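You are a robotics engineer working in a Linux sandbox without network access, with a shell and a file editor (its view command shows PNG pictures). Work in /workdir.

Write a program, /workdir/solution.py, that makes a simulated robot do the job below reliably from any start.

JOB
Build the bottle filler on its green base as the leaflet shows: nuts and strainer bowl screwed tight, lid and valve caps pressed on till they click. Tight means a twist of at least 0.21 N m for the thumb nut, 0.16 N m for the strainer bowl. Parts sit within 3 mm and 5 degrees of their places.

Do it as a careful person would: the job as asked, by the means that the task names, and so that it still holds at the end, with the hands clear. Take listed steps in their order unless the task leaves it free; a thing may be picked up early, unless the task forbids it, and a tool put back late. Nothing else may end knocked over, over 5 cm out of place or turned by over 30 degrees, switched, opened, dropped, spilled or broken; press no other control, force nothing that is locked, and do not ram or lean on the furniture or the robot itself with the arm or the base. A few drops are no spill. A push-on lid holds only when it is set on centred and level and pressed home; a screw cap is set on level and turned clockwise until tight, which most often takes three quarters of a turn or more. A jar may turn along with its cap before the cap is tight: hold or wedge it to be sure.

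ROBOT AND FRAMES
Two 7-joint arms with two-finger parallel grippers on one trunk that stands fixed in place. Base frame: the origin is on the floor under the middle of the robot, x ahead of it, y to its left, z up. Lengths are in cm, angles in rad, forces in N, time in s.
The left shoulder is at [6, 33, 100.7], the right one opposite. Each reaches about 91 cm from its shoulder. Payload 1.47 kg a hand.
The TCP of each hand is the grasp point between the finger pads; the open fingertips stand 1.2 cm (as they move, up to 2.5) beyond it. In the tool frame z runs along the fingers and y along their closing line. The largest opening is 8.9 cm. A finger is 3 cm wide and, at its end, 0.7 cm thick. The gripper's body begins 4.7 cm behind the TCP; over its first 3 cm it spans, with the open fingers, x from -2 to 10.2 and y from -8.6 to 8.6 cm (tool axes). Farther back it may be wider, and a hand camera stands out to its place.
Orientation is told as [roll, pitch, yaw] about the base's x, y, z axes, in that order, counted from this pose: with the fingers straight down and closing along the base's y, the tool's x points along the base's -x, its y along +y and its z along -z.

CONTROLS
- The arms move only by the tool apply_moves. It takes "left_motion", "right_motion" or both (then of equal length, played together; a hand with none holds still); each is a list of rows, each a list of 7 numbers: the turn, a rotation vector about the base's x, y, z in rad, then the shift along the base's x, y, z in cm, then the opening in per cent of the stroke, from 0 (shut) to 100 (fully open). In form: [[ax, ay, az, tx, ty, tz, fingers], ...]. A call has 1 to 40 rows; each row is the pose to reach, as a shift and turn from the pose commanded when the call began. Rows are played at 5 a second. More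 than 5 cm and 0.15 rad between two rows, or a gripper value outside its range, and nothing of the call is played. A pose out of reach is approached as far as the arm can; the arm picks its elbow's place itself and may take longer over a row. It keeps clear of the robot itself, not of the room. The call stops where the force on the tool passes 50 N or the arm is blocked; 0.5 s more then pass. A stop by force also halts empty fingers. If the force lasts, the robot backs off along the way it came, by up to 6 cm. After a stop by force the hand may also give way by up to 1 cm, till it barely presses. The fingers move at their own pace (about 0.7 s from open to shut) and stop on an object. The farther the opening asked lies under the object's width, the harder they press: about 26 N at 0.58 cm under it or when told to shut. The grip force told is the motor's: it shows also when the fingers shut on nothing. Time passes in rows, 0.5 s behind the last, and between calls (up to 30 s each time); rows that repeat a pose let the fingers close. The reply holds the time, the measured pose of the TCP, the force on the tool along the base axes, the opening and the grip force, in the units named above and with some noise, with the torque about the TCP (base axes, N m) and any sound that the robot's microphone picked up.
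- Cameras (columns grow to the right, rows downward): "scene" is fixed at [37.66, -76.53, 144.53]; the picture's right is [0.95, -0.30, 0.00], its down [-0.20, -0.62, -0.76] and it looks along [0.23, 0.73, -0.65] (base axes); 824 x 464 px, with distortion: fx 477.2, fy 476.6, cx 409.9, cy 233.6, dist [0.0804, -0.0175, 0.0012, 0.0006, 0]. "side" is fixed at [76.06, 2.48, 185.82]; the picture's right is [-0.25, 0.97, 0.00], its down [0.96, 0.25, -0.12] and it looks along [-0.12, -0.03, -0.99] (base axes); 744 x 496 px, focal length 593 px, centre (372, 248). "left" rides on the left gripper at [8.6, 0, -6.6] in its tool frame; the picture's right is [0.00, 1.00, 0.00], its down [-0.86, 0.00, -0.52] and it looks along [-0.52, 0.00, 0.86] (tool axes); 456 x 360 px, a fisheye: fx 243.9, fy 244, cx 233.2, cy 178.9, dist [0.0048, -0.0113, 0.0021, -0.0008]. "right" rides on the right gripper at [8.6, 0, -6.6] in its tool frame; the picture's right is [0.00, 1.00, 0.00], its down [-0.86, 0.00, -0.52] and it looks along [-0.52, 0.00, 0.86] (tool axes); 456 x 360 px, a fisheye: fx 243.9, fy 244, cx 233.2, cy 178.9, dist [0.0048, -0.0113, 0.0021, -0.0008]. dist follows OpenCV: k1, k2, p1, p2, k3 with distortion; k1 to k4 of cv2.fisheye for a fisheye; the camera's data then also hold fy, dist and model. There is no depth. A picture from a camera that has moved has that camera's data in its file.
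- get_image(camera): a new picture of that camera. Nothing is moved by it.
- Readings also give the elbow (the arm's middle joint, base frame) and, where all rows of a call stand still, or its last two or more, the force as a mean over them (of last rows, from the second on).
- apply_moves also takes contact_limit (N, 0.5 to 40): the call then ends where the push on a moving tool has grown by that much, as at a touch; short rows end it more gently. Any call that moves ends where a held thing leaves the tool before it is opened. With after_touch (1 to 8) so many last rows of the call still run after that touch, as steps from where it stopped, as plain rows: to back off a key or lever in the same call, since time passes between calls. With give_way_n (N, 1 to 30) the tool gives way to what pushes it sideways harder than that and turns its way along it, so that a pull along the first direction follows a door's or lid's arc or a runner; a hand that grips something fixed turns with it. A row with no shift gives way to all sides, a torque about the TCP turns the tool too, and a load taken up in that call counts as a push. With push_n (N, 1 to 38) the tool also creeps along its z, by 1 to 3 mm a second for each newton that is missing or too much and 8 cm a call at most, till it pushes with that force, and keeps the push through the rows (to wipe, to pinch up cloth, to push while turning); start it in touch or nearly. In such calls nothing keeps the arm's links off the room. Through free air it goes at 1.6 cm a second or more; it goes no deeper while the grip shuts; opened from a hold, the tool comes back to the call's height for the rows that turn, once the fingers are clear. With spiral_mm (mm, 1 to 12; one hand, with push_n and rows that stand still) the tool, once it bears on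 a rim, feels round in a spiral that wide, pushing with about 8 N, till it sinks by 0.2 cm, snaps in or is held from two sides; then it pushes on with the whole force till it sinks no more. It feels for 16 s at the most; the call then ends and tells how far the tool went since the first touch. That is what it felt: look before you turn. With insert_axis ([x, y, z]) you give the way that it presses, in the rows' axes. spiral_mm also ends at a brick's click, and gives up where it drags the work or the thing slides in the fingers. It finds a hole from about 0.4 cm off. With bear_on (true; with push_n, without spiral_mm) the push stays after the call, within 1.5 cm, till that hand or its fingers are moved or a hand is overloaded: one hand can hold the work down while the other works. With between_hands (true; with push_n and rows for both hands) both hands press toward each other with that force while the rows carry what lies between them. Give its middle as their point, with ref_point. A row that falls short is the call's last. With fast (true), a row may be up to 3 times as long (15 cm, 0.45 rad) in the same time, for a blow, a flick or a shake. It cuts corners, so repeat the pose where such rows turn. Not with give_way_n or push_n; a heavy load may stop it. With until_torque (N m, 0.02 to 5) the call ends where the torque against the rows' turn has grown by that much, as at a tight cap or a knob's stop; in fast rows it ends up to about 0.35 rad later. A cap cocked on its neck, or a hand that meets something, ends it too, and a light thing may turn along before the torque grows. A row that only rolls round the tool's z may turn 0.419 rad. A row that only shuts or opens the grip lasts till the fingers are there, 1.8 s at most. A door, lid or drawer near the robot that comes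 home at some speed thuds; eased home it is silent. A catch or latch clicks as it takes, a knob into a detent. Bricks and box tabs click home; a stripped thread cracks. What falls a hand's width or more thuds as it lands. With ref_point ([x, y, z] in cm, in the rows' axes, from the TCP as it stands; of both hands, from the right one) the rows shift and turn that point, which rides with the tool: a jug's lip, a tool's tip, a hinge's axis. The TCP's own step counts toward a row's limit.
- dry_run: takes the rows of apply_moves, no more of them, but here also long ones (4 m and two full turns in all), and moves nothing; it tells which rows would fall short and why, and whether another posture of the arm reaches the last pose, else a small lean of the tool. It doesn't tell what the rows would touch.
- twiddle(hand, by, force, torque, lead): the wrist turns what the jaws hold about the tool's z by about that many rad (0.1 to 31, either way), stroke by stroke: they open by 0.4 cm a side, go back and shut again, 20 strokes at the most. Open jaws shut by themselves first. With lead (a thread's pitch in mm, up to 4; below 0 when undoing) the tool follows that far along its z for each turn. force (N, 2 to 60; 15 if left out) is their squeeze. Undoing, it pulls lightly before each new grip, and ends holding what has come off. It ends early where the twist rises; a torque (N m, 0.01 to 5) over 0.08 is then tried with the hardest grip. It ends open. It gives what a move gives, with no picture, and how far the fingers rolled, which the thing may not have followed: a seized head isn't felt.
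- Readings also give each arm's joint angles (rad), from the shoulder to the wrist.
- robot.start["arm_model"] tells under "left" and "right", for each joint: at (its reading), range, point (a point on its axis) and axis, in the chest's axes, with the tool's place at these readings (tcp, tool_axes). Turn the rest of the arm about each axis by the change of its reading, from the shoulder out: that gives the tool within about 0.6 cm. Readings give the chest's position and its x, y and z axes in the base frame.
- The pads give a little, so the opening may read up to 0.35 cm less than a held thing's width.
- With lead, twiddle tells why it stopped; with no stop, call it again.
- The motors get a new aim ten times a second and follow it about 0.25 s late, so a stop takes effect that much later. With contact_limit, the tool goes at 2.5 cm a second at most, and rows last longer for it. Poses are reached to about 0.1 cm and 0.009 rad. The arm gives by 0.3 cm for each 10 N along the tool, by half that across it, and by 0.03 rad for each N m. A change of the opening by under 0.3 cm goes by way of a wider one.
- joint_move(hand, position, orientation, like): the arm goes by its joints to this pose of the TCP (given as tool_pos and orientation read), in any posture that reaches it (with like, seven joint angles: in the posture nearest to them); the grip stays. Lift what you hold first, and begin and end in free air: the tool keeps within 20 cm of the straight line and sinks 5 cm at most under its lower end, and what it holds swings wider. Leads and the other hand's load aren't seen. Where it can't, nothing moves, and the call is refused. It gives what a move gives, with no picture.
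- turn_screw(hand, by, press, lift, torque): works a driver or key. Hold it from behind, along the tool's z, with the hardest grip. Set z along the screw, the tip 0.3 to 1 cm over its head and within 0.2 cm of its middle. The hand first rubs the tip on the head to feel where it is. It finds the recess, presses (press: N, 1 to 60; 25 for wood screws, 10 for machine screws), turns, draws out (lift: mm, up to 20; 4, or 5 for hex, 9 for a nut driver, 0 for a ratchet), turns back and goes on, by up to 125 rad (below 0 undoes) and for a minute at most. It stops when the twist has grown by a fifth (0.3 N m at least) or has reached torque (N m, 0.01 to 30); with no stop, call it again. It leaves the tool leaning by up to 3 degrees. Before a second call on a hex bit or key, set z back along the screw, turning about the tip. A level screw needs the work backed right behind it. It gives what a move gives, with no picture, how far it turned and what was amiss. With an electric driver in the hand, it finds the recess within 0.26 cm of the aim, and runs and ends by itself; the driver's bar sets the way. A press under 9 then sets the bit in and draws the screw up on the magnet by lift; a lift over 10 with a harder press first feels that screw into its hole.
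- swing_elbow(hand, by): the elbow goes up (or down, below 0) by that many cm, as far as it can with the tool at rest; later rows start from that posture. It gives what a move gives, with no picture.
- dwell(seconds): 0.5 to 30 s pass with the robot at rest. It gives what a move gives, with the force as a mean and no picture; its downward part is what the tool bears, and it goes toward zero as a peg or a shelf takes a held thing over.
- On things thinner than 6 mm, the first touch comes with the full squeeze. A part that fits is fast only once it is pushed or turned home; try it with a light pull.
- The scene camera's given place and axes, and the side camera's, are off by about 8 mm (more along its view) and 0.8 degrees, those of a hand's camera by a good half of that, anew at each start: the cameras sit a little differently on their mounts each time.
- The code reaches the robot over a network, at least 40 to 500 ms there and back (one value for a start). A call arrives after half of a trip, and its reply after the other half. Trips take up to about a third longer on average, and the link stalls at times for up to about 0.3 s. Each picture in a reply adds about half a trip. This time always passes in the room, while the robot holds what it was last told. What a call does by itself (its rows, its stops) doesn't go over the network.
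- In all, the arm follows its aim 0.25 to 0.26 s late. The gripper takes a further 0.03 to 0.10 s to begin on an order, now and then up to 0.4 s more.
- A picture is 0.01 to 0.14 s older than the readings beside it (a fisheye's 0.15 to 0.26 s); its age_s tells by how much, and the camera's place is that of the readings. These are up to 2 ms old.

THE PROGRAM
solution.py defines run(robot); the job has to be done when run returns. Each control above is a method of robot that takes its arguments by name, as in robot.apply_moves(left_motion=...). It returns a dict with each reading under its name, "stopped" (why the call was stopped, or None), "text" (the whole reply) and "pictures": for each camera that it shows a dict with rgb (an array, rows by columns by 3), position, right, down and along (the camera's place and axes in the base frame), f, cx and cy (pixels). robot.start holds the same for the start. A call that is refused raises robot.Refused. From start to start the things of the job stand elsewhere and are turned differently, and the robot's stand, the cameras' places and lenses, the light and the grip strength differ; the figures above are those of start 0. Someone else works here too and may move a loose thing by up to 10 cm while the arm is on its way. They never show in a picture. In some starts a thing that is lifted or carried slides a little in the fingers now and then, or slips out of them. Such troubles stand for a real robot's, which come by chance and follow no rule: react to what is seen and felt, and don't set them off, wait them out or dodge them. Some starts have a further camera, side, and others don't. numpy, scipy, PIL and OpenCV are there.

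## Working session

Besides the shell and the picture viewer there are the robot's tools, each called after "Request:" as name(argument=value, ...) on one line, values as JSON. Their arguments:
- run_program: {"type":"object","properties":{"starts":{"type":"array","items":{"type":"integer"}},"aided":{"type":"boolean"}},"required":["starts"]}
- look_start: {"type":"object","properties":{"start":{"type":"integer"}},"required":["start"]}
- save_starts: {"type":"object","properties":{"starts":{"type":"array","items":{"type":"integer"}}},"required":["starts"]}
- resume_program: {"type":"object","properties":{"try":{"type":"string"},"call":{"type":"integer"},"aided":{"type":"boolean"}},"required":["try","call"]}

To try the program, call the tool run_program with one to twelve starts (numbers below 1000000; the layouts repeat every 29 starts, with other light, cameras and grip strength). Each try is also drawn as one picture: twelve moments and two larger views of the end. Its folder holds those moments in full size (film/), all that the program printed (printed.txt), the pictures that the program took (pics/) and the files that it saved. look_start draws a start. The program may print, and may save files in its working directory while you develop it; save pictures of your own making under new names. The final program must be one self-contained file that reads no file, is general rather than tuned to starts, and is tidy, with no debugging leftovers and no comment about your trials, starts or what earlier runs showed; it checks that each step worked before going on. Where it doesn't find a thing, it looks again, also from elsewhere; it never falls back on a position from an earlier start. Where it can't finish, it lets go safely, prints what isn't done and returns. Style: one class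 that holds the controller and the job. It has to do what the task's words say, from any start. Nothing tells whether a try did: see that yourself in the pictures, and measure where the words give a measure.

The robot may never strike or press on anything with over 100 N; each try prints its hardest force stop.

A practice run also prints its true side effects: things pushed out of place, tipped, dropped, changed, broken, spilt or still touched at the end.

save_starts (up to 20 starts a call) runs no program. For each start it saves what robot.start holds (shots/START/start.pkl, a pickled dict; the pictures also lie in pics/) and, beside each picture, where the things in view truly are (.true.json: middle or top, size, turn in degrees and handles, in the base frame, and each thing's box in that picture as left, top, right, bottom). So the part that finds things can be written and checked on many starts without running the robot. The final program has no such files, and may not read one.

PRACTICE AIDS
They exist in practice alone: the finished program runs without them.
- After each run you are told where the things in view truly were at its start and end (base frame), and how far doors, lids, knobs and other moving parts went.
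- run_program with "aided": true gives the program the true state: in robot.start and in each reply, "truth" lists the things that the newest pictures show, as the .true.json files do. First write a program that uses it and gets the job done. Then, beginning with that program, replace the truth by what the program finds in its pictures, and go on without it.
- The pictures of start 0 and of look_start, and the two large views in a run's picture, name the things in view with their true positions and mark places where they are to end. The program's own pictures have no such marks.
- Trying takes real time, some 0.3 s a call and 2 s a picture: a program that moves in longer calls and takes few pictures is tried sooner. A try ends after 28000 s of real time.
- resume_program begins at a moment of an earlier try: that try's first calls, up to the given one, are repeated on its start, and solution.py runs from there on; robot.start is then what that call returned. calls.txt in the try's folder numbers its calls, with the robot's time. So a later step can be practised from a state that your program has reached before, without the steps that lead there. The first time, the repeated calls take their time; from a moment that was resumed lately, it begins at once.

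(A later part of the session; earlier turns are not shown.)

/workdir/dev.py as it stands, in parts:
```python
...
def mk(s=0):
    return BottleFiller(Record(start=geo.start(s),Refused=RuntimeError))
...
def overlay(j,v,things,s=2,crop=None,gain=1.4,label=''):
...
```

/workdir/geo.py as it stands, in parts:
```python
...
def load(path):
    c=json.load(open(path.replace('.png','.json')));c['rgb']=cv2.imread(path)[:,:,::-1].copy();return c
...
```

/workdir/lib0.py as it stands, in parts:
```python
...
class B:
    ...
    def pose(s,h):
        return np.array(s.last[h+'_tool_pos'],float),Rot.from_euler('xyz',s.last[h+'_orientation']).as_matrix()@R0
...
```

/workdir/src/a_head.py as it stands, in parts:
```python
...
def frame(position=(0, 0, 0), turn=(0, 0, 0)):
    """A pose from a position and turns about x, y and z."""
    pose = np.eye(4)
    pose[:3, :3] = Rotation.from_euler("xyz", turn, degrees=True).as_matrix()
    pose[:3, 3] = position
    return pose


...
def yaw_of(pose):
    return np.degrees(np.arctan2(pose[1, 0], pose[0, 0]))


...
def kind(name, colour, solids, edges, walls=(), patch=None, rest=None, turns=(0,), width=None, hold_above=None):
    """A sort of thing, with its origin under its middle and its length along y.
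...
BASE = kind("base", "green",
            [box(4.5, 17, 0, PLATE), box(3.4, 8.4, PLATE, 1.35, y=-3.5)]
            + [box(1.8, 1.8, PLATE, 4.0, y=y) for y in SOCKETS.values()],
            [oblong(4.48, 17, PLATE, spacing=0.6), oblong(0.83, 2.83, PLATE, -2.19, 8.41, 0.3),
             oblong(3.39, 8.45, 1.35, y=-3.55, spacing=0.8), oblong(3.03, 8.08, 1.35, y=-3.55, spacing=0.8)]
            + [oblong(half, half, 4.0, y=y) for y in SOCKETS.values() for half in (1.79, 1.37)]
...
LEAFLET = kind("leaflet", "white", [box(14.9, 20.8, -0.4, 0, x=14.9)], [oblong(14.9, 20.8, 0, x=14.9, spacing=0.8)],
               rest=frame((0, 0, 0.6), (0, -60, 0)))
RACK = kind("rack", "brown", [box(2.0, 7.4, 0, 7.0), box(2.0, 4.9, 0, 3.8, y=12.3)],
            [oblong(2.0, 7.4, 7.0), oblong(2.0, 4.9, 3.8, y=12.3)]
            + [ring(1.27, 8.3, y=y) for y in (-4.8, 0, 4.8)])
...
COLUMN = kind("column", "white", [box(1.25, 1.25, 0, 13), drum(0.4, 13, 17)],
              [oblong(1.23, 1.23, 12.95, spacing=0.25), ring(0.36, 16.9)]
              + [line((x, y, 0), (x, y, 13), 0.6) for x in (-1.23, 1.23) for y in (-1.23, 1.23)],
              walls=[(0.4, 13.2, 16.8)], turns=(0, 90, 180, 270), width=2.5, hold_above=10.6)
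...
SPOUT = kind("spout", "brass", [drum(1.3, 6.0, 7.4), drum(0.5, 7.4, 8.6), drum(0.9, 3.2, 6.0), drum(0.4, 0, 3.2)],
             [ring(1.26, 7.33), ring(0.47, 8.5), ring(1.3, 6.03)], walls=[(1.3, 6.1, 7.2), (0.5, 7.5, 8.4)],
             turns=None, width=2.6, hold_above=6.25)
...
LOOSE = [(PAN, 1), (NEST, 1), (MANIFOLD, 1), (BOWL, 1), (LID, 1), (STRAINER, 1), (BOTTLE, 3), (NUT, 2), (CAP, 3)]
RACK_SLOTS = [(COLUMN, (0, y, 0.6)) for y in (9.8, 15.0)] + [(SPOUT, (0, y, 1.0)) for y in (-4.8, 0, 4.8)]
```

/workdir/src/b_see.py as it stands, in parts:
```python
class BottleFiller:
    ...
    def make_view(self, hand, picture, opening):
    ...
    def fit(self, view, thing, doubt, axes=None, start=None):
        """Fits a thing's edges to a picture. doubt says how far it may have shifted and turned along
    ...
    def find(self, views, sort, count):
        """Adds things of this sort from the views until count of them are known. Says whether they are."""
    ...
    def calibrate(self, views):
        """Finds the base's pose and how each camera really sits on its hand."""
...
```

View /workdir/v/a.png

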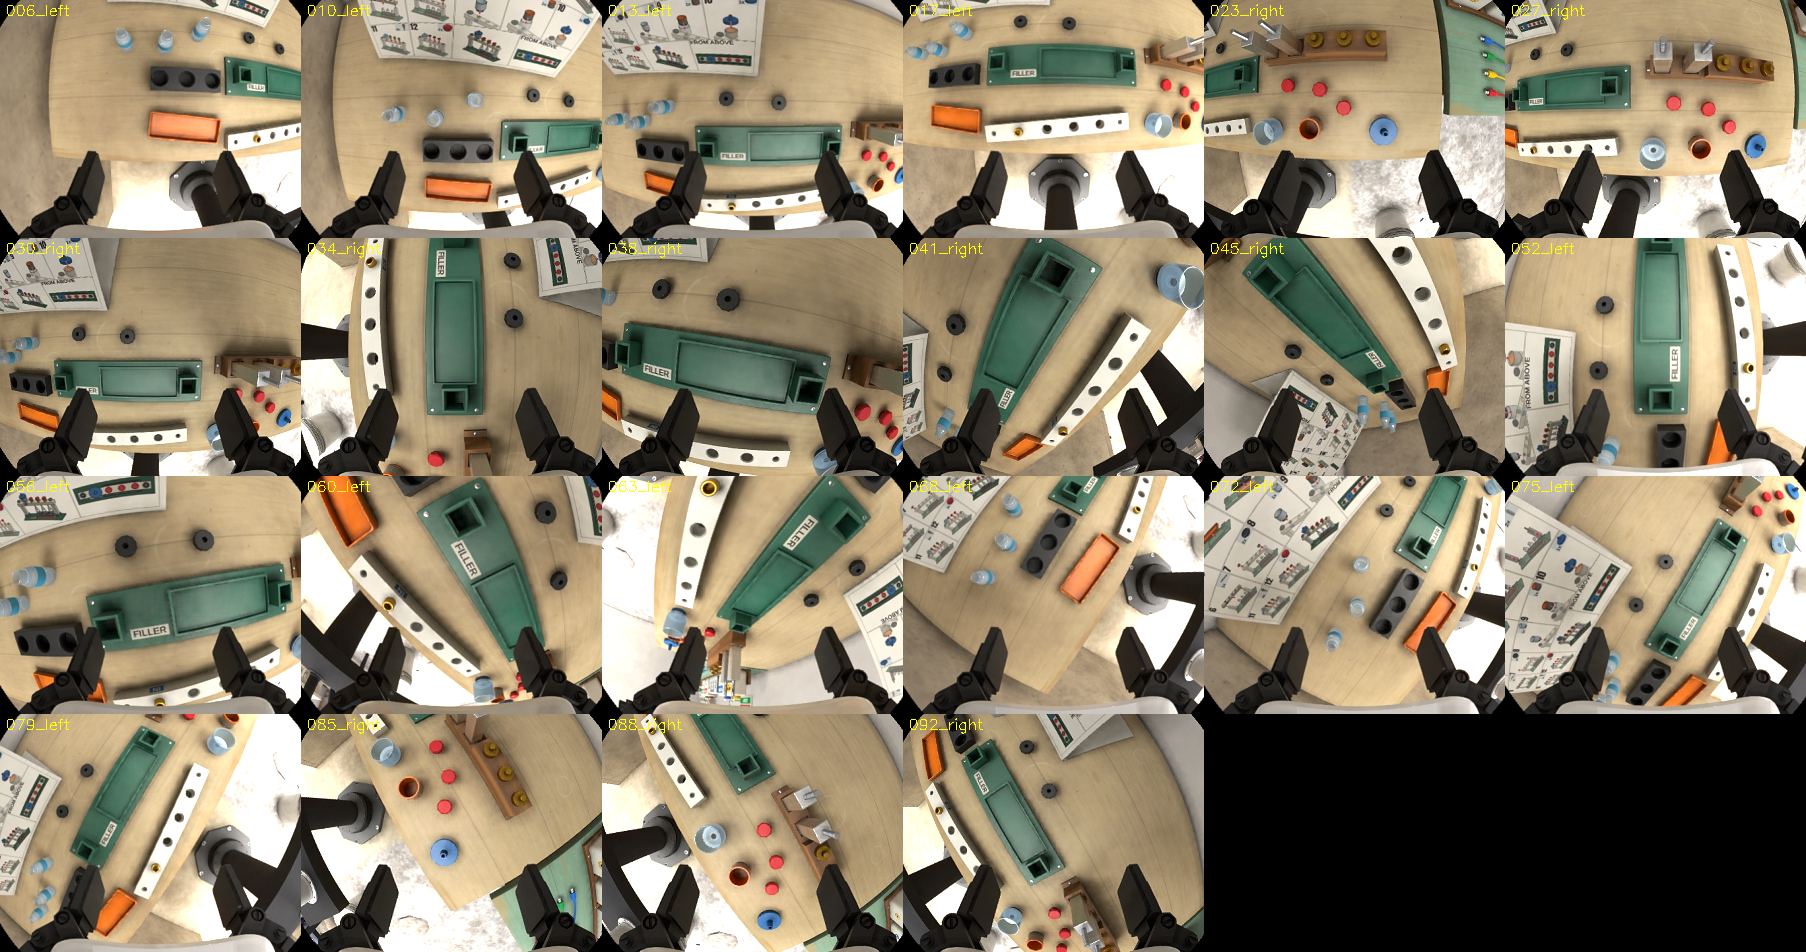

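Request:
run_program(starts=[0,3,6,9,12,19,20,22])

```text
start 0: the program ran to its end; ended at 132 s after 75 calls; force stops 0; side effects: none; picture: runs/009_start0/film.png
truly, at the start (base frame, cm): drip pan middle [57.9, 32.0, 74.9], turned -90.0 degrees; bottle nest middle [65.6, 28.0, 75.4], turned -89.0 degrees; sample bottle middle [75.2, 40.5, 78.1], turned -56.0 degrees; sample bottle middle [72.9, 30.6, 78.1], turned -89.0 degrees; sample bottle middle [74.5, 22.8, 78.1], turned -90.0 degrees; filler column middle [73.0, -22.5, 83.1], turned -90.0 degrees; filler column middle [73.0, -27.7, 83.1], turned -90.0 degrees; manifold middle [56.5, 1.2, 75.9], turned -87.0 degrees; filling spout middle [73.0, -32.7, 79.3], turned -90.0 degrees; filling spout middle [73.0, -37.5, 79.3], turned -90.0 degrees; filling spout middle [73.0, -42.3, 79.3], turned -90.0 degrees; strainer middle [56.3, -32.5, 75.9], turned -75.0 degrees; thumb nut middle [80.9, -1.6, 74.8], turned -95.0 degrees; thumb nut middle [78.2, 5.4, 74.8], turned -98.0 degrees; valve cap middle [62.7, -26.0, 75.0], turned -90.0 degrees; valve cap middle [64.4, -33.4, 75.0], turned -93.0 degrees
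truly, at the end (base frame, cm): drip pan middle [57.9, 32.0, 74.9], turned -90.0 degrees; bottle nest middle [65.6, 28.0, 75.4], turned -89.0 degrees; sample bottle middle [75.2, 40.5, 78.1], turned -56.0 degrees; sample bottle middle [72.9, 30.6, 78.1], turned -89.0 degrees; sample bottle middle [74.5, 22.8, 78.1], turned -90.0 degrees; filler column middle [73.0, -22.5, 83.1], turned -90.0 degrees; filler column middle [73.0, -27.7, 83.1], turned -90.0 degrees; manifold middle [56.5, 1.2, 75.9], turned -87.0 degrees; filling spout middle [73.0, -32.7, 79.3], turned -90.0 degrees; filling spout middle [73.0, -37.5, 79.3], turned -90.0 degrees; filling spout middle [73.0, -42.3, 79.3], turned -90.0 degrees; strainer middle [56.3, -32.5, 75.9], turned -75.0 degrees; thumb nut middle [80.9, -1.6, 74.8], turned -95.0 degrees; thumb nut middle [78.2, 5.4, 74.8], turned -98.0 degrees; valve cap middle [62.7, -26.0, 75.0], turned -90.0 degrees; valve cap middle [64.4, -33.4, 75.0], turned -93.0 degrees
#51 calibration [69.42  1.07 74.04  0.48 -0.2   0.3   0.57 -0.   -0.01  0.    0.19 -0.43  0.11 -0.   -0.   -0.01] 0.37
cpu 21.543492103 sim 132.0 calls 75

start 3: the program ran to its end; ended at 126 s after 75 calls; force stops 0; side effects: none; picture: runs/009_start3/film.png
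truly, at the start (base frame, cm): drip pan middle [56.6, 33.3, 74.9], turned -90.0 degrees; bottle nest middle [66.1, 31.0, 75.4], turned -88.0 degrees; sample bottle middle [71.2, 42.9, 78.1], turned -98.0 degrees; sample bottle middle [76.7, 31.8, 78.1], turned -59.0 degrees; sample bottle middle [73.3, 21.6, 78.1], turned -77.0 degrees; filler column middle [73.0, -22.5, 83.1], turned -90.0 degrees; filler column middle [73.0, -27.7, 83.1], turned -90.0 degrees; manifold middle [56.0, -1.2, 75.9], turned -85.0 degrees; filling spout middle [73.0, -32.7, 79.3], turned -90.0 degrees; filling spout middle [73.0, -37.5, 79.3], turned -90.0 degrees; filling spout middle [73.0, -42.3, 79.3], turned -90.0 degrees; strainer middle [59.4, -31.7, 75.9], turned -78.0 degrees; thumb nut middle [78.5, 13.5, 74.8], turned -107.0 degrees; thumb nut middle [85.0, 1.0, 74.8], turned -61.0 degrees; valve cap middle [66.1, -23.1, 75.0], turned -70.0 degrees; valve cap middle [78.7, -17.6, 75.0], turned -129.0 degrees
truly, at the end (base frame, cm): drip pan middle [56.6, 33.3, 74.9], turned -90.0 degrees; bottle nest middle [66.1, 31.0, 75.4], turned -88.0 degrees; sample bottle middle [71.2, 42.9, 78.1], turned -98.0 degrees; sample bottle middle [76.7, 31.8, 78.1], turned -59.0 degrees; sample bottle middle [73.3, 21.6, 78.1], turned -77.0 degrees; filler column middle [73.0, -22.5, 83.1], turned -90.0 degrees; filler column middle [73.0, -27.7, 83.1], turned -90.0 degrees; manifold middle [56.0, -1.2, 75.9], turned -85.0 degrees; filling spout middle [73.0, -32.7, 79.3], turned -90.0 degrees; filling spout middle [73.0, -37.5, 79.3], turned -90.0 degrees; filling spout middle [73.0, -42.3, 79.3], turned -90.0 degrees; strainer middle [59.4, -31.7, 75.9], turned -78.0 degrees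; thumb nut middle [78.5, 13.5, 74.8], turned -107.0 degrees; thumb nut middle [85.0, 1.0, 74.8], turned -61.0 degrees; valve cap middle [66.1, -23.1, 75.0], turned -70.0 degrees; valve cap middle [78.7, -17.6, 75.0], turned -129.0 degrees
#51 calibration [69.47  0.96 74.09 -0.27  0.41  0.01  1.13 -0.01  0.01  0.01  0.19 -0.29  0.57  0.   -0.    0.01] 0.32
cpu 20.094117006 sim 126.0 calls 75

start 6: the program ran to its end; ended at 132 s after 75 calls; force stops 0; side effects: none; picture: runs/009_start6/film.png
truly, at the start (base frame, cm): drip pan middle [56.4, 28.6, 74.9], turned -89.0 degrees; bottle nest middle [66.1, 31.0, 75.4], turned -82.0 degrees; sample bottle middle [78.5, 38.2, 78.1], turned -90.0 degrees; sample bottle middle [80.0, 29.3, 78.1], turned -87.0 degrees; sample bottle middle [75.4, 26.9, 78.1], turned -93.0 degrees; filler column middle [73.0, -22.5, 83.1], turned -90.0 degrees; filler column middle [73.0, -27.7, 83.1], turned -90.0 degrees; manifold middle [59.2, -0.9, 75.9], turned -86.0 degrees; filling spout middle [73.0, -32.7, 79.3], turned -90.0 degrees; filling spout middle [73.0, -37.5, 79.3], turned -90.0 degrees; filling spout middle [73.0, -42.3, 79.3], turned -90.0 degrees; strainer middle [56.7, -33.1, 75.9], turned -84.0 degrees; thumb nut middle [79.7, 17.5, 74.8], turned -68.0 degrees; thumb nut middle [78.5, 2.3, 74.8], turned -84.0 degrees; valve cap middle [66.0, -23.7, 75.0], turned -103.0 degrees; valve cap middle [66.5, -32.9, 75.0], turned -96.0 degrees
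truly, at the end (base frame, cm): drip pan middle [56.4, 28.6, 74.9], turned -89.0 degrees; bottle nest middle [66.1, 31.0, 75.4], turned -82.0 degrees; sample bottle middle [78.5, 38.2, 78.1], turned -90.0 degrees; sample bottle middle [80.0, 29.3, 78.1], turned -87.0 degrees; sample bottle middle [75.4, 26.9, 78.1], turned -93.0 degrees; filler column middle [73.0, -22.5, 83.1], turned -90.0 degrees; filler column middle [73.0, -27.7, 83.1], turned -90.0 degrees; manifold middle [59.2, -0.9, 75.9], turned -86.0 degrees; filling spout middle [73.0, -32.7, 79.3], turned -90.0 degrees; filling spout middle [73.0, -37.5, 79.3], turned -90.0 degrees; filling spout middle [73.0, -42.3, 79.3], turned -90.0 degrees; strainer middle [56.7, -33.1, 75.9], turned -84.0 degrees; thumb nut middle [79.7, 17.5, 74.8], turned -68.0 degrees; thumb nut middle [78.5, 2.3, 74.8], turned -84.0 degrees; valve cap middle [66.0, -23.7, 75.0], turned -103.0 degrees; valve cap middle [66.5, -32.9, 75.0], turned -96.0 degrees
#51 calibration [69.53  1.06 74.09 -0.42  0.32 -0.53  0.32 -0.01 -0.    0.01 -0.52 -0.14 -1.05 -0.   -0.01  0.01] 0.35
cpu 21.526542272 sim 131.4 calls 75

start 9: the program ran to its end; ended at 138 s after 75 calls; force stops 0; side effects: none; picture: runs/009_start9/film.png
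truly, at the start (base frame, cm): drip pan middle [58.0, 26.5, 74.9], turned -96.0 degrees; bottle nest middle [67.6, 36.0, 75.4], turned -92.0 degrees; sample bottle middle [82.6, 27.3, 78.1], turned -79.0 degrees; sample bottle middle [68.4, 23.3, 78.1], turned -99.0 degrees; sample bottle middle [75.5, 25.3, 78.1], turned -99.0 degrees; filler column middle [73.0, -22.5, 83.1], turned -90.0 degrees; filler column middle [73.0, -27.7, 83.1], turned -90.0 degrees; manifold middle [54.0, 0.8, 75.9], turned -88.0 degrees; filling spout middle [73.0, -32.7, 79.3], turned -90.0 degrees; filling spout middle [73.0, -37.5, 79.3], turned -90.0 degrees; filling spout middle [73.0, -42.3, 79.3], turned -90.0 degrees; strainer middle [55.8, -31.8, 75.9], turned -78.0 degrees; thumb nut middle [78.8, 16.2, 74.8], turned -124.0 degrees; thumb nut middle [85.3, 0.2, 74.8], turned -103.0 degrees; valve cap middle [62.3, -20.1, 75.0], turned -88.0 degrees; valve cap middle [64.9, -26.7, 75.0], turned -68.0 degrees
truly, at the end (base frame, cm): drip pan middle [58.0, 26.5, 74.9], turned -96.0 degrees; bottle nest middle [67.6, 36.0, 75.4], turned -92.0 degrees; sample bottle middle [82.6, 27.3, 78.1], turned -79.0 degrees; sample bottle middle [68.4, 23.3, 78.1], turned -99.0 degrees; sample bottle middle [75.5, 25.3, 78.1], turned -99.0 degrees; filler column middle [73.0, -22.5, 83.1], turned -90.0 degrees; filler column middle [73.0, -27.7, 83.1], turned -90.0 degrees; manifold middle [54.0, 0.8, 75.9], turned -88.0 degrees; filling spout middle [73.0, -32.7, 79.3], turned -90.0 degrees; filling spout middle [73.0, -37.5, 79.3], turned -90.0 degrees; filling spout middle [73.0, -42.3, 79.3], turned -90.0 degrees; strainer middle [55.8, -31.8, 75.9], turned -78.0 degrees; thumb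 nut middle [78.8, 16.2, 74.8], turned -124.0 degrees; thumb nut middle [85.3, 0.2, 74.8], turned -103.0 degrees; valve cap middle [62.3, -20.1, 75.0], turned -88.0 degrees; valve cap middle [64.9, -26.7, 75.0], turned -68.0 degrees
#51 calibration [69.43  1.03 74.09  0.23  0.31 -0.64  0.11 -0.01 -0.   -0.    0.03 -0.1   0.09  0.    0.   -0.01] 0.32
cpu 20.352922939 sim 137.9 calls 75

start 12: the program ran to its end; ended at 151 s after 75 calls; force stops 0; side effects: none; picture: runs/009_start12/film.png
truly, at the start (base frame, cm): drip pan middle [55.9, 35.9, 74.9], turned -81.0 degrees; bottle nest middle [66.3, 35.2, 75.4], turned -94.0 degrees; sample bottle middle [79.5, 33.6, 78.1], turned -120.0 degrees; sample bottle middle [66.8, 24.2, 78.1], turned -102.0 degrees; sample bottle middle [76.6, 24.0, 78.1], turned -108.0 degrees; filler column middle [73.0, -22.5, 83.1], turned -90.0 degrees; filler column middle [73.0, -27.7, 83.1], turned -90.0 degrees; manifold middle [57.2, 4.9, 75.9], turned -95.0 degrees; filling spout middle [73.0, -32.7, 79.3], turned -90.0 degrees; filling spout middle [73.0, -37.5, 79.3], turned -90.0 degrees; filling spout middle [73.0, -42.3, 79.3], turned -90.0 degrees; strainer middle [57.7, -26.7, 75.9], turned -55.0 degrees; thumb nut middle [87.3, 7.3, 74.8], turned -116.0 degrees; thumb nut middle [78.8, 4.6, 74.8], turned -80.0 degrees; valve cap middle [66.1, -23.2, 75.0], turned -91.0 degrees; valve cap middle [65.7, -31.2, 75.0], turned -102.0 degrees
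truly, at the end (base frame, cm): drip pan middle [55.9, 35.9, 74.9], turned -81.0 degrees; bottle nest middle [66.3, 35.2, 75.4], turned -94.0 degrees; sample bottle middle [79.5, 33.6, 78.1], turned -120.0 degrees; sample bottle middle [66.8, 24.2, 78.1], turned -102.0 degrees; sample bottle middle [76.6, 24.0, 78.1], turned -108.0 degrees; filler column middle [73.0, -22.5, 83.1], turned -90.0 degrees; filler column middle [73.0, -27.7, 83.1], turned -90.0 degrees; manifold middle [57.2, 4.9, 75.9], turned -95.0 degrees; filling spout middle [73.0, -32.7, 79.3], turned -90.0 degrees; filling spout middle [73.0, -37.5, 79.3], turned -90.0 degrees; filling spout middle [73.0, -42.3, 79.3], turned -90.0 degrees; strainer middle [57.7, -26.7, 75.9], turned -55.0 degrees; thumb nut middle [87.3, 7.3, 74.8], turned -116.0 degrees; thumb nut middle [78.8, 4.6, 74.8], turned -80.0 degrees; valve cap middle [66.1, -23.2, 75.0], turned -91.0 degrees; valve cap middle [65.7, -31.2, 75.0], turned -102.0 degrees
#51 calibration [69.48  1.05 74.07 -0.24  0.18  0.16  0.04 -0.    0.    0.01 -0.21  0.19 -0.35 -0.01 -0.01  0.01] 0.32
cpu 22.144747853 sim 150.2 calls 75

start 19: the program ran to its end; ended at 137 s after 75 calls; force stops 0; side effects: none; picture: runs/009_start19/film.png
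truly, at the start (base frame, cm): drip pan middle [56.1, 35.9, 74.9], turned -95.0 degrees; bottle nest middle [65.7, 31.7, 75.4], turned -87.0 degrees; sample bottle middle [79.7, 30.0, 78.1], turned -70.0 degrees; sample bottle middle [72.6, 30.7, 78.1], turned -97.0 degrees; sample bottle middle [73.3, 25.4, 78.1], turned -82.0 degrees; filler column middle [73.0, -22.5, 83.1], turned -90.0 degrees; filler column middle [73.0, -27.7, 83.1], turned -90.0 degrees; manifold middle [55.8, 4.3, 75.9], turned -89.0 degrees; filling spout middle [73.0, -32.7, 79.3], turned -90.0 degrees; filling spout middle [73.0, -37.5, 79.3], turned -90.0 degrees; filling spout middle [73.0, -42.3, 79.3], turned -90.0 degrees; strainer middle [56.7, -29.9, 75.9], turned -87.0 degrees; thumb nut middle [77.0, 18.2, 74.8], turned -80.0 degrees; thumb nut middle [80.9, 10.5, 74.8], turned -84.0 degrees; valve cap middle [66.1, -22.0, 75.0], turned -115.0 degrees; valve cap middle [63.4, -28.8, 75.0], turned -87.0 degrees
truly, at the end (base frame, cm): drip pan middle [56.1, 35.9, 74.9], turned -95.0 degrees; bottle nest middle [65.7, 31.7, 75.4], turned -87.0 degrees; sample bottle middle [79.7, 30.0, 78.1], turned -70.0 degrees; sample bottle middle [72.6, 30.7, 78.1], turned -97.0 degrees; sample bottle middle [73.3, 25.4, 78.1], turned -82.0 degrees; filler column middle [73.0, -22.5, 83.1], turned -90.0 degrees; filler column middle [73.0, -27.7, 83.1], turned -90.0 degrees; manifold middle [55.8, 4.3, 75.9], turned -89.0 degrees; filling spout middle [73.0, -32.7, 79.3], turned -90.0 degrees; filling spout middle [73.0, -37.5, 79.3], turned -90.0 degrees; filling spout middle [73.0, -42.3, 79.3], turned -90.0 degrees; strainer middle [56.7, -29.9, 75.9], turned -87.0 degrees; thumb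 nut middle [77.0, 18.2, 74.8], turned -80.0 degrees; thumb nut middle [80.9, 10.5, 74.8], turned -84.0 degrees; valve cap middle [66.1, -22.0, 75.0], turned -115.0 degrees; valve cap middle [63.4, -28.8, 75.0], turned -87.0 degrees
#51 calibration [69.45  0.98 74.11 -0.01 -0.36 -0.04 -0.31 -0.01 -0.    0.01  0.84 -0.17  0.03 -0.    0.01 -0.  ] 0.33
cpu 18.962358629 sim 136.8 calls 75

start 20: the program ran to its end; ended at 153 s after 75 calls; force stops 0; side effects: none; picture: runs/009_start20/film.png
truly, at the start (base frame, cm): drip pan middle [58.3, 31.0, 74.9], turned -91.0 degrees; bottle nest middle [66.8, 29.8, 75.4], turned -81.0 degrees; sample bottle middle [77.9, 36.6, 78.1], turned -110.0 degrees; sample bottle middle [74.2, 29.7, 78.1], turned -83.0 degrees; sample bottle middle [77.0, 22.6, 78.1], turned -112.0 degrees; filler column middle [73.0, -22.5, 83.1], turned -90.0 degrees; filler column middle [73.0, -27.7, 83.1], turned -90.0 degrees; manifold middle [59.3, 5.0, 75.9], turned -83.0 degrees; filling spout middle [73.0, -32.7, 79.3], turned -90.0 degrees; filling spout middle [73.0, -37.5, 79.3], turned -90.0 degrees; filling spout middle [73.0, -42.3, 79.3], turned -90.0 degrees; strainer middle [55.7, -31.3, 75.9], turned -102.0 degrees; thumb nut middle [85.3, 1.8, 74.8], turned -80.0 degrees; thumb nut middle [79.3, 1.2, 74.8], turned -65.0 degrees; valve cap middle [65.2, -25.6, 75.0], turned -86.0 degrees; valve cap middle [64.2, -30.7, 75.0], turned -79.0 degrees
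truly, at the end (base frame, cm): drip pan middle [58.3, 31.0, 74.9], turned -91.0 degrees; bottle nest middle [66.8, 29.8, 75.4], turned -81.0 degrees; sample bottle middle [77.9, 36.6, 78.1], turned -110.0 degrees; sample bottle middle [74.2, 29.7, 78.1], turned -83.0 degrees; sample bottle middle [77.0, 22.6, 78.1], turned -112.0 degrees; filler column middle [73.0, -22.5, 83.1], turned -90.0 degrees; filler column middle [73.0, -27.7, 83.1], turned -90.0 degrees; manifold middle [59.3, 5.0, 75.9], turned -83.0 degrees; filling spout middle [73.0, -32.7, 79.3], turned -90.0 degrees; filling spout middle [73.0, -37.5, 79.3], turned -90.0 degrees; filling spout middle [73.0, -42.3, 79.3], turned -90.0 degrees; strainer middle [55.7, -31.3, 75.9], turned -102.0 degrees; thumb nut middle [85.3, 1.8, 74.8], turned -80.0 degrees; thumb nut middle [79.3, 1.2, 74.8], turned -65.0 degrees; valve cap middle [65.2, -25.6, 75.0], turned -86.0 degrees; valve cap middle [64.2, -30.7, 75.0], turned -79.0 degrees
#51 calibration [69.45  0.96 74.11 -0.11  0.4  -0.45  0.7  -0.    0.    0.01  0.41 -0.25 -0.34 -0.01  0.   -0.  ] 0.35
cpu 18.584340092 sim 151.8 calls 75

start 22: the program ran to its end; ended at 149 s after 75 calls; force stops 0; side effects: none; picture: runs/009_start22/film.png
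truly, at the start (base frame, cm): drip pan middle [58.5, 31.7, 74.9], turned -76.0 degrees; bottle nest middle [67.6, 35.5, 75.4], turned -90.0 degrees; sample bottle middle [74.3, 37.1, 78.1], turned -105.0 degrees; sample bottle middle [75.3, 30.7, 78.1], turned -64.0 degrees; sample bottle middle [72.0, 21.4, 78.1], turned -90.0 degrees; filler column middle [73.0, -22.5, 83.1], turned -90.0 degrees; filler column middle [73.0, -27.7, 83.1], turned -90.0 degrees; manifold middle [58.5, 2.9, 75.9], turned -89.0 degrees; filling spout middle [73.0, -32.7, 79.3], turned -90.0 degrees; filling spout middle [73.0, -37.5, 79.3], turned -90.0 degrees; filling spout middle [73.0, -42.3, 79.3], turned -90.0 degrees; strainer middle [59.3, -31.1, 75.9], turned -58.0 degrees; thumb nut middle [77.8, 17.7, 74.8], turned -95.0 degrees; thumb nut middle [77.8, 9.1, 74.8], turned -85.0 degrees; valve cap middle [65.3, -24.3, 75.0], turned -74.0 degrees; valve cap middle [65.9, -31.5, 75.0], turned -103.0 degrees
truly, at the end (base frame, cm): drip pan middle [58.5, 31.7, 74.9], turned -76.0 degrees; bottle nest middle [67.6, 35.5, 75.4], turned -90.0 degrees; sample bottle middle [74.3, 37.1, 78.1], turned -105.0 degrees; sample bottle middle [75.3, 30.7, 78.1], turned -64.0 degrees; sample bottle middle [72.0, 21.4, 78.1], turned -90.0 degrees; filler column middle [73.0, -22.5, 83.1], turned -90.0 degrees; filler column middle [73.0, -27.7, 83.1], turned -90.0 degrees; manifold middle [58.5, 2.9, 75.9], turned -89.0 degrees; filling spout middle [73.0, -32.7, 79.3], turned -90.0 degrees; filling spout middle [73.0, -37.5, 79.3], turned -90.0 degrees; filling spout middle [73.0, -42.3, 79.3], turned -90.0 degrees; strainer middle [59.3, -31.1, 75.9], turned -58.0 degrees;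 thumb nut middle [77.8, 17.7, 74.8], turned -95.0 degrees; thumb nut middle [77.8, 9.1, 74.8], turned -85.0 degrees; valve cap middle [65.3, -24.3, 75.0], turned -74.0 degrees; valve cap middle [65.9, -31.5, 75.0], turned -103.0 degrees
#51 calibration [69.41  1.   74.07  0.22  0.07 -0.06  0.94 -0.01  0.   -0.   -0.09  0.07  1.49 -0.01 -0.   -0.  ] 0.37
cpu 24.12079064 sim 148.5 calls 75
```

```bash
cd /workdir; ls runs; ls shots/3/pics; head -c 600 shots/3/pics/*side.true.json
```

```text
002_start1
004_start4
005_start4
006_start4
007_start4
008_start1
009_start0
009_start12
009_start19
009_start20
009_start22
009_start3
009_start6
009_start9
000_left.json
000_left.png
000_left.true.json
000_right.json
000_right.png
000_right.true.json
000_scene.json
000_scene.png
000_scene.true.json
000_side.json
000_side.png
000_side.true.json
{"time_s": 0.0, "things": [{"name": "drip pan", "centre": [56.6, 33.3, 74.9], "size": [15.6, 5.6, 1.8], "yaw": -90.0, "tilt": 0, "foot_top_z": [74.0, 75.8], "box": [195, 209, 266, 266]}, {"name": "bottle nest", "centre": [66.1, 31.0, 75.4], "size": [14.8, 4.8, 2.8], "yaw": -88.0, "tilt": 0, "foot_top_z": [74.0, 76.8], "box": [223, 179, 299, 231]}, {"name": "sample bottle", "centre": [71.2, 42.9, 78.1], "size": [3.0, 3.0, 8.2], "yaw": -98.0, "tilt": 0, "foot_top_z": [74.0, 82.2], "box": [215, 141, 235, 171]}, {"name": "sample bottle", "centre": [76.7, 31.8, 78.1], "size": [3.0, 3.0, 8.2], "yaw"
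```

```bash
cd /workdir; cat > t3.py <<'E'
from dev import *
import sys
def pics(d): return [f for f in sorted(glob.glob(d+'/pics/*.png')) if '/000_' not in f]
def views(j,fs): return [j.make_view('left' if 'left' in f else 'right',geo.load(f),8.9) for f in fs]
def setup(d):
    s=int(d.split('start')[1]); j=mk(s); vs=views(j,pics(d))
    j.find(vs[:7],BASE,1); j.base=j.things[0]; j.calibrate(vs[7:15]); return s,j,vs
if __name__=='__main__':
  for d in sorted(glob.glob('runs/00[89]_*')):
    s,j,vs=setup(d)
    for v in vs[7:15]+[vs[3],vs[6]]:
        r=j.fit(v,j.base,np.array([.1,.1,.1,0,0,.01])); print('   ',v.hand,r.pose[:3,3]-j.base.pose[:3,3],round(yaw_of(r.pose),2),round(r.agree,2),end=';')
    print()
    pickle.dump((j.mount_error,j.bench,j.base.pose),open('/tmp/cal%d.pkl'%s,'wb'))
E
python3 t3.py | sed 's/   */ /g' | cut -c1-700 | head -8
```

```text
#0 calibration [69.47 0.98 74.09 -0.51 -0.5 -0.35 -0.66 -0. 0.01 0.01 -0.04 -0.11 0.66 -0.01 -0.01 0.01] 0.36
 right [-0.01 -0. 0.01] -0.42 0.97; right [-0.01 0.01 0.01] -0.55 0.94; right [ 0.01 -0.01 -0.01] -0.5 0.92; right [ 0.01 0.07 -0.07] -0.49 0.84; left [ 0.02 -0.07 0.04] -0.54 0.93; left [0. 0.05 0.03] -0.48 0.93; left [ 0.02 -0.01 0.04] -0.5 0.92; left [ 0.04 -0.01 -0.04] -0.43 0.84; left [-0.03 -0.07 -0.04] -0.51 0.94; right [-0.08 0.06 0.04] -0.53 0.93;
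#0 calibration [69.42 1.07 74.04 0.5 -0.2 0.3 0.58 -0. -0.01 -0. 0.17 -0.44 0.1 -0. -0. -0.01] 0.37
 right [0.02 0.07 0.05] 0.47 0.92; right [ 0.01 -0.06 0.06] 0.49 0.86; right [ 0.02 -0.02 0.04] 0.45 0.92; right [ 0.03 0.05 -0.02] 0.48 0.78; left [-0. 0. -0.01] 0.5 0.94; left [-0.03 -0.02 -0.01] 0.45 0.92; left [ 0.01 0.01 -0.03] 0.51 0.93; left [ 0.02 -0.03 -0.11] 0.49 0.83; left [-0.09 0.06 -0.1 ] 0.54 0.94; right [-0.06 -0.06 -0. ] 0.52 0.81;
#0 calibration [69.48 1.05 74.07 -0.24 0.18 0.16 0.04 -0. 0. 0.01 -0.21 0.19 -0.35 -0.01 -0.01 0.01] 0.32
 right [-0.01 -0.02 0.01] -0.23 0.92; right [-0.01 -0.04 0.01] -0.24 0.95; right [ 0.01 -0.02 0.02] -0.26 0.93; right [ 0.02 0.03 -0.05] -0.25 0.83; left [-0. -0.01 0.01] -0.25 0.91; left [0.01 0.04 0.03] -0.23 0.88; left [0.01 0.01 0.05] -0.21 0.94; left [ 0.07 -0.01 -0.07] -0.18 0.83; left [-0.04 -0.04 -0.08] -0.18 0.93; right [-0.02 -0.01 0.06] -0.21 0.86;
#0 calibration [69.45 0.98 74.11 -0.01 -0.36 -0.05 -0.31 -0.01 -0. 0.01 0.85 -0.17 0.03 -0. 0.01 -0. ] 0.33
 right [0.03 0.09 0.07] 0.04 0.95; right [-0.01 0.02 -0. ] 0.02 0.94; right [0.01 0.01 0.02] 0.0 0.93; right [ 0.01 0.06 -0.01] -0.07 0.85; left [ 0.01 -0.03 0.01] -0.02 0.91; left [-0.02 -0.02 0.02] -0.04 0.93; left [ 0.02 -0.01 0.05] -0.05 0.9; left [ 0. -0.06 -0.04] -0.01 0.87; left [-0.05 -0.02 -0.04] -0.11 0.94; right [-0.05 0.03 0.08] 0.08 0.91;
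```

```bash
cd /workdir; cat > t4.py <<'E'
from t3 import *
from multiprocessing import Pool
NAMES={'sample bottle':'bottle','filler column':'column','filling spout':'spout'}
def truth(s):
    out={}
    for f in glob.glob(f'shots/{s}/pics/*.true.json'):
        for t in json.load(open(f))['things']: out[(NAMES.get(t['name'],t['name']),*t['centre'][:2])]=t['yaw']+90
    return out
def one(a):
    d,sw=a
    s=int(d.split('start')[1]); j=mk(s); vs=views(j,pics(d))
    j.mount_error,j.bench,bp=pickle.load(open('/tmp/cal%d.pkl'%s,'rb'))
    j.base=Record(kind=BASE,pose=bp,missed=False,built=True); j.things=[j.base]
    ov=vs[:7] if sw==0 else vs[15:]
    T=truth(s); t=time.time(); msg=f'start {s} sweep {sw}:'
    for k,n in [(LEAFLET,1),(RACK,1)]+LOOSE:
        if not j.find(ov,k,n): msg+=' MISSING '+k.name
        if k is RACK: j.things+=[Record(kind=sort, pose=j.things[-1].pose @ frame(at), missed=False, built=False,score=2) for sort, at in RACK_SLOTS]
    for x in j.things[1:]:
        e=[(np.hypot(x.pose[0,3]-k[1],x.pose[1,3]-k[2]),y) for k,y in T.items() if k[0]==x.kind.name]
        if x.kind in (COLUMN,SPOUT): continue
        if e and min(e)[0]<0.25 and x.score>1.5 and (x.kind.turns is None or abs(yaw_of(x.pose)-min(e)[1])<1.5): continue
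        msg+=f' | {x.kind.name} {x.pose[:2,3]} {yaw_of(x.pose):.0f} s{x.score:.2f}'+(f' e{min(e)[0]:.2f}' if e else '')
    cv2.imwrite(f'/tmp/ov{s}_{sw}.png',np.hstack([overlay(j,ov[i],j.things,s=1) for i in (1,2,3,5)]))
    return msg+f' t{time.time()-t:.0f}'
if __name__=='__main__':
    with Pool(2) as p:
        for m in p.imap(one,[(d,sw) for d in sorted(glob.glob('runs/00[89]_*')) for sw in (0,1)]): print(m)
E
export OMP_NUM_THREADS=1 OPENBLAS_NUM_THREADS=1; time python3 t4.py
```

```text
start 1 sweep 0: | leaflet [86.76 24.64] -6 s1.92 | rack [ 72.75 -37.44] 1 s1.53 | drip pan [57.89 27.31] -7 s1.93 e0.35 | strainer bowl [ 56.33 -20.72] 0 s1.60 | lid [ 55.97 -44.87] 0 s1.86 | strainer [ 56.58 -30.25] 0 s1.55 e0.53 | bottle [78.63 24.2 ] 0 s1.72 e0.38 | bottle [75.03 34.65] 0 s1.68 e2.65 | bottle [75.03 34.65] 0 s1.61 e2.65 | valve cap [ 61.1  -36.91] 0 s1.99 e6.21 t40
start 1 sweep 1: | leaflet [86.57 24.9 ] -6 s1.78 | rack [ 72.88 -37.61] -1 s1.70 | drip pan [57.85 27.78] -6 s1.75 e0.38 | strainer bowl [ 56.22 -20.59] 0 s1.67 | lid [ 56.01 -44.94] 0 s1.85 | strainer [ 57.14 -30.23] 0 s1.38 e0.05 | bottle [78.87 24.36] 0 s1.72 e0.49 | bottle [75.55 32.01] 0 s1.69 e0.55 | bottle [75.92 40.03] 0 s1.62 e0.28 | valve cap [ 61.1  -36.95] 0 s1.94 e6.24 t38
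start 0 sweep 0: | leaflet [85.26 26.67] 7 s2.00 | rack [ 72.96 -37.36] 1 s1.69 | drip pan [57.78 32.35] 0 s1.90 e0.37 | strainer bowl [ 54.78 -19.97] 0 s1.56 | lid [ 57.59 -40.86] 0 s1.82 | strainer [ 56.69 -32.85] 0 s1.47 e0.52 | bottle [74.1  22.87] 0 s1.65 e0.40 | bottle [74.82 40.4 ] 0 s1.64 e0.40 | bottle [72.48 30.71] 0 s1.61 e0.44 | valve cap [ 64.62 -40.63] 0 s2.00 e7.24 t42
start 0 sweep 1: | leaflet [86.33 17.78] 7 s1.84 | rack [ 72.97 -37.35] 1 s1.72 | drip pan [57.85 32.13] 1 s1.38 e0.14 | strainer bowl [ 54.87 -20.17] 0 s1.62 | lid [ 57.4  -40.79] 0 s1.84 | bottle [74.2  22.91] 0 s1.66 e0.32 | bottle [74.18 22.94] 0 s1.60 e0.35 | valve cap [ 64.62 -40.64] 0 s2.00 e7.24 t41
start 12 sweep 0: | leaflet [84.85 32.39] 0 s1.88 | rack [ 72.92 -37.52] -0 s1.71 | strainer bowl [ 59.52 -18.75] 0 s1.63 | lid [ 57.67 -37.16] 0 s1.92 | valve cap [ 65.27 -41.33] 0 s2.00 e10.14 t41
start 12 sweep 1: | leaflet [84.69 32.47] 0 s1.78 | rack [ 72.95 -37.57] -0 s1.76 | drip pan [56.05 36.19] 10 s1.62 e0.33 | strainer bowl [ 59.67 -18.56] 0 s1.64 | lid [ 57.64 -37.21] 0 s1.85 | valve cap [ 65.28 -41.35] 0 s1.94 e10.16 t35
start 19 sweep 0: | leaflet [86.45 26.17] 4 s1.77 | rack [ 72.92 -37.52] -0 s1.71 | drip pan [56.23 35.54] -5 s1.85 e0.39 | strainer bowl [ 54.78 -17.25] 0 s1.67 | lid [ 65.14 -46.79] 0 s1.88 | strainer [ 56.39 -30.  ] 0 s1.69 e0.33 | valve cap [ 78.34 -36.49] 0 s1.88 e16.81 t37
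start 19 sweep 1: | leaflet [89.43 18.74] 3 s1.59 | rack [ 72.95 -37.49] -0 s1.70 | drip pan [56.27 36.13] -4 s1.55 e0.29 | strainer bowl [ 54.84 -17.08] 0 s1.71 | lid [ 65.15 -46.81] 0 s1.85 | strainer [ 56.69 -29.93] 0 s1.27 e0.04 | valve cap [ 78.41 -36.5 ] 0 s1.86 e16.87 t38
start 20 sweep 0: | leaflet [83.11 27.86] -0 s1.74 | rack [ 72.92 -37.53] -0 s1.68 | drip pan [58.37 30.72] -1 s1.89 e0.29 | strainer bowl [ 57.67 -23.09] 0 s1.82 | lid [ 56.66 -45.18] 0 s1.85 | strainer [ 55.41 -31.46] 0 s1.84 e0.33 | valve cap [ 66.05 -41.51] 0 s2.00 e10.97 t37
start 20 sweep 1: | leaflet [90.99 23.43] -0 s1.79 | rack [ 72.9  -37.53] 0 s1.73 | drip pan [58.46 30.76] -1 s1.74 e0.29 | strainer bowl [ 57.84 -22.86] 0 s1.68 | lid [ 56.68 -45.23] 0 s1.73 | valve cap [ 66.01 -41.53] 0 s2.00 e10.98 t36
start 22 sweep 0: | leaflet [83.83 36.24] 4 s1.80 | rack [ 72.88 -37.49] 0 s1.70 | drip pan [58.51 31.43] 14 s1.97 e0.27 | strainer bowl [ 56.6  -21.37] 0 s1.67 | lid [ 62.34 -46.43] 0 s1.84 | valve cap [ 60.51 -37.95] 0 s2.00 e8.40 t36
start 22 sweep 1: | leaflet [83.67 36.51] 3 s1.86 | rack [ 72.9  -37.46] 0 s1.74 | strainer bowl [ 56.68 -21.47] 0 s1.71 | lid [ 62.36 -46.43] 0 s1.84 | valve cap [ 60.5  -37.92] 0 s2.00 e8.38 t32
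start 3 sweep 0: | leaflet [82.41 35.06] -1 s1.87 | rack [ 72.9  -37.59] -0 s1.71 | drip pan [56.86 33.59] -1 s1.96 e0.39 | strainer bowl [ 54.2  -24.57] 0 s1.68 | lid [ 57.45 -44.14] 0 s1.86 | bottle [76.79 31.54] 0 s1.83 e0.28 | valve cap [ 78.33 -17.57] 0 s1.97 e0.37 | valve cap [ 66.92 -33.67] 0 s1.93 e10.60 t40
start 3 sweep 1: | leaflet [82.27 35.15] -1 s1.71 | rack [ 72.92 -37.56] -0 s1.78 | drip pan [56.8  33.52] -0 s1.54 e0.30 | strainer bowl [ 54.35 -24.39] 0 s1.75 | lid [ 57.46 -44.17] 0 s1.92 | bottle [77.03 31.8 ] 0 s1.78 e0.33 | valve cap [ 66.94 -33.64] 0 s1.97 e10.57 t35
start 6 sweep 0: | leaflet [85.83 27.21] 6 s2.00 | rack [ 73.01 -37.55] -1 s1.68 | drip pan [56.76 28.49] 0 s1.92 e0.38 | strainer bowl [ 58.06 -23.98] 0 s1.70 | lid [ 63.35 -46.48] 0 s1.87 | bottle [75.66 26.84] 0 s1.65 e0.27 | bottle [78.88 38.19] 0 s1.64 e0.38 | bottle [80.28 29.43] 0 s1.62 e0.31 | valve cap [ 64.04 -37.87] 0 s2.00 e5.55 t41
start 6 sweep 1: | leaflet [85.82 27.26] 6 s1.88 | rack [ 72.96 -37.53] -1 s1.71 | drip pan [56.71 28.95] 1 s1.91 e0.47 | strainer bowl [ 58.16 -23.81] 0 s1.66 | lid [ 63.35 -46.6 ] 0 s1.91 | strainer [ 56.72 -32.9 ] 0 s1.29 e0.20 | bottle [75.74 26.99] 0 s1.71 e0.35 | bottle [79.05 38.35] 0 s1.68 e0.57 | valve cap [ 63.99 -37.84] 0 s2.00 e5.54 t37
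start 9 sweep 0: | leaflet [87.85 34.22] -1 s1.80 | rack [ 72.94 -37.43] 0 s1.70 | drip pan [57.86 26.06] -7 s1.90 e0.46 | strainer bowl [ 55.78 -24.73] 0 s1.75 | lid [ 56.28 -42.26] 0 s1.82 | valve cap [ 65.23 -32.99] 0 s1.97 e6.30 t40
start 9 sweep 1: | leaflet [87.71 25.38] -1 s1.66 | rack [ 72.93 -37.39] 0 s1.73 | strainer bowl [ 55.92 -24.34] 0 s1.69 | lid [ 56.26 -42.17] 0 s1.94 | valve cap [ 65.2  -32.94] 0 s1.99 e6.25 t33
real	5m47.867s
user	10m23.645s
sys	1m0.199s
```

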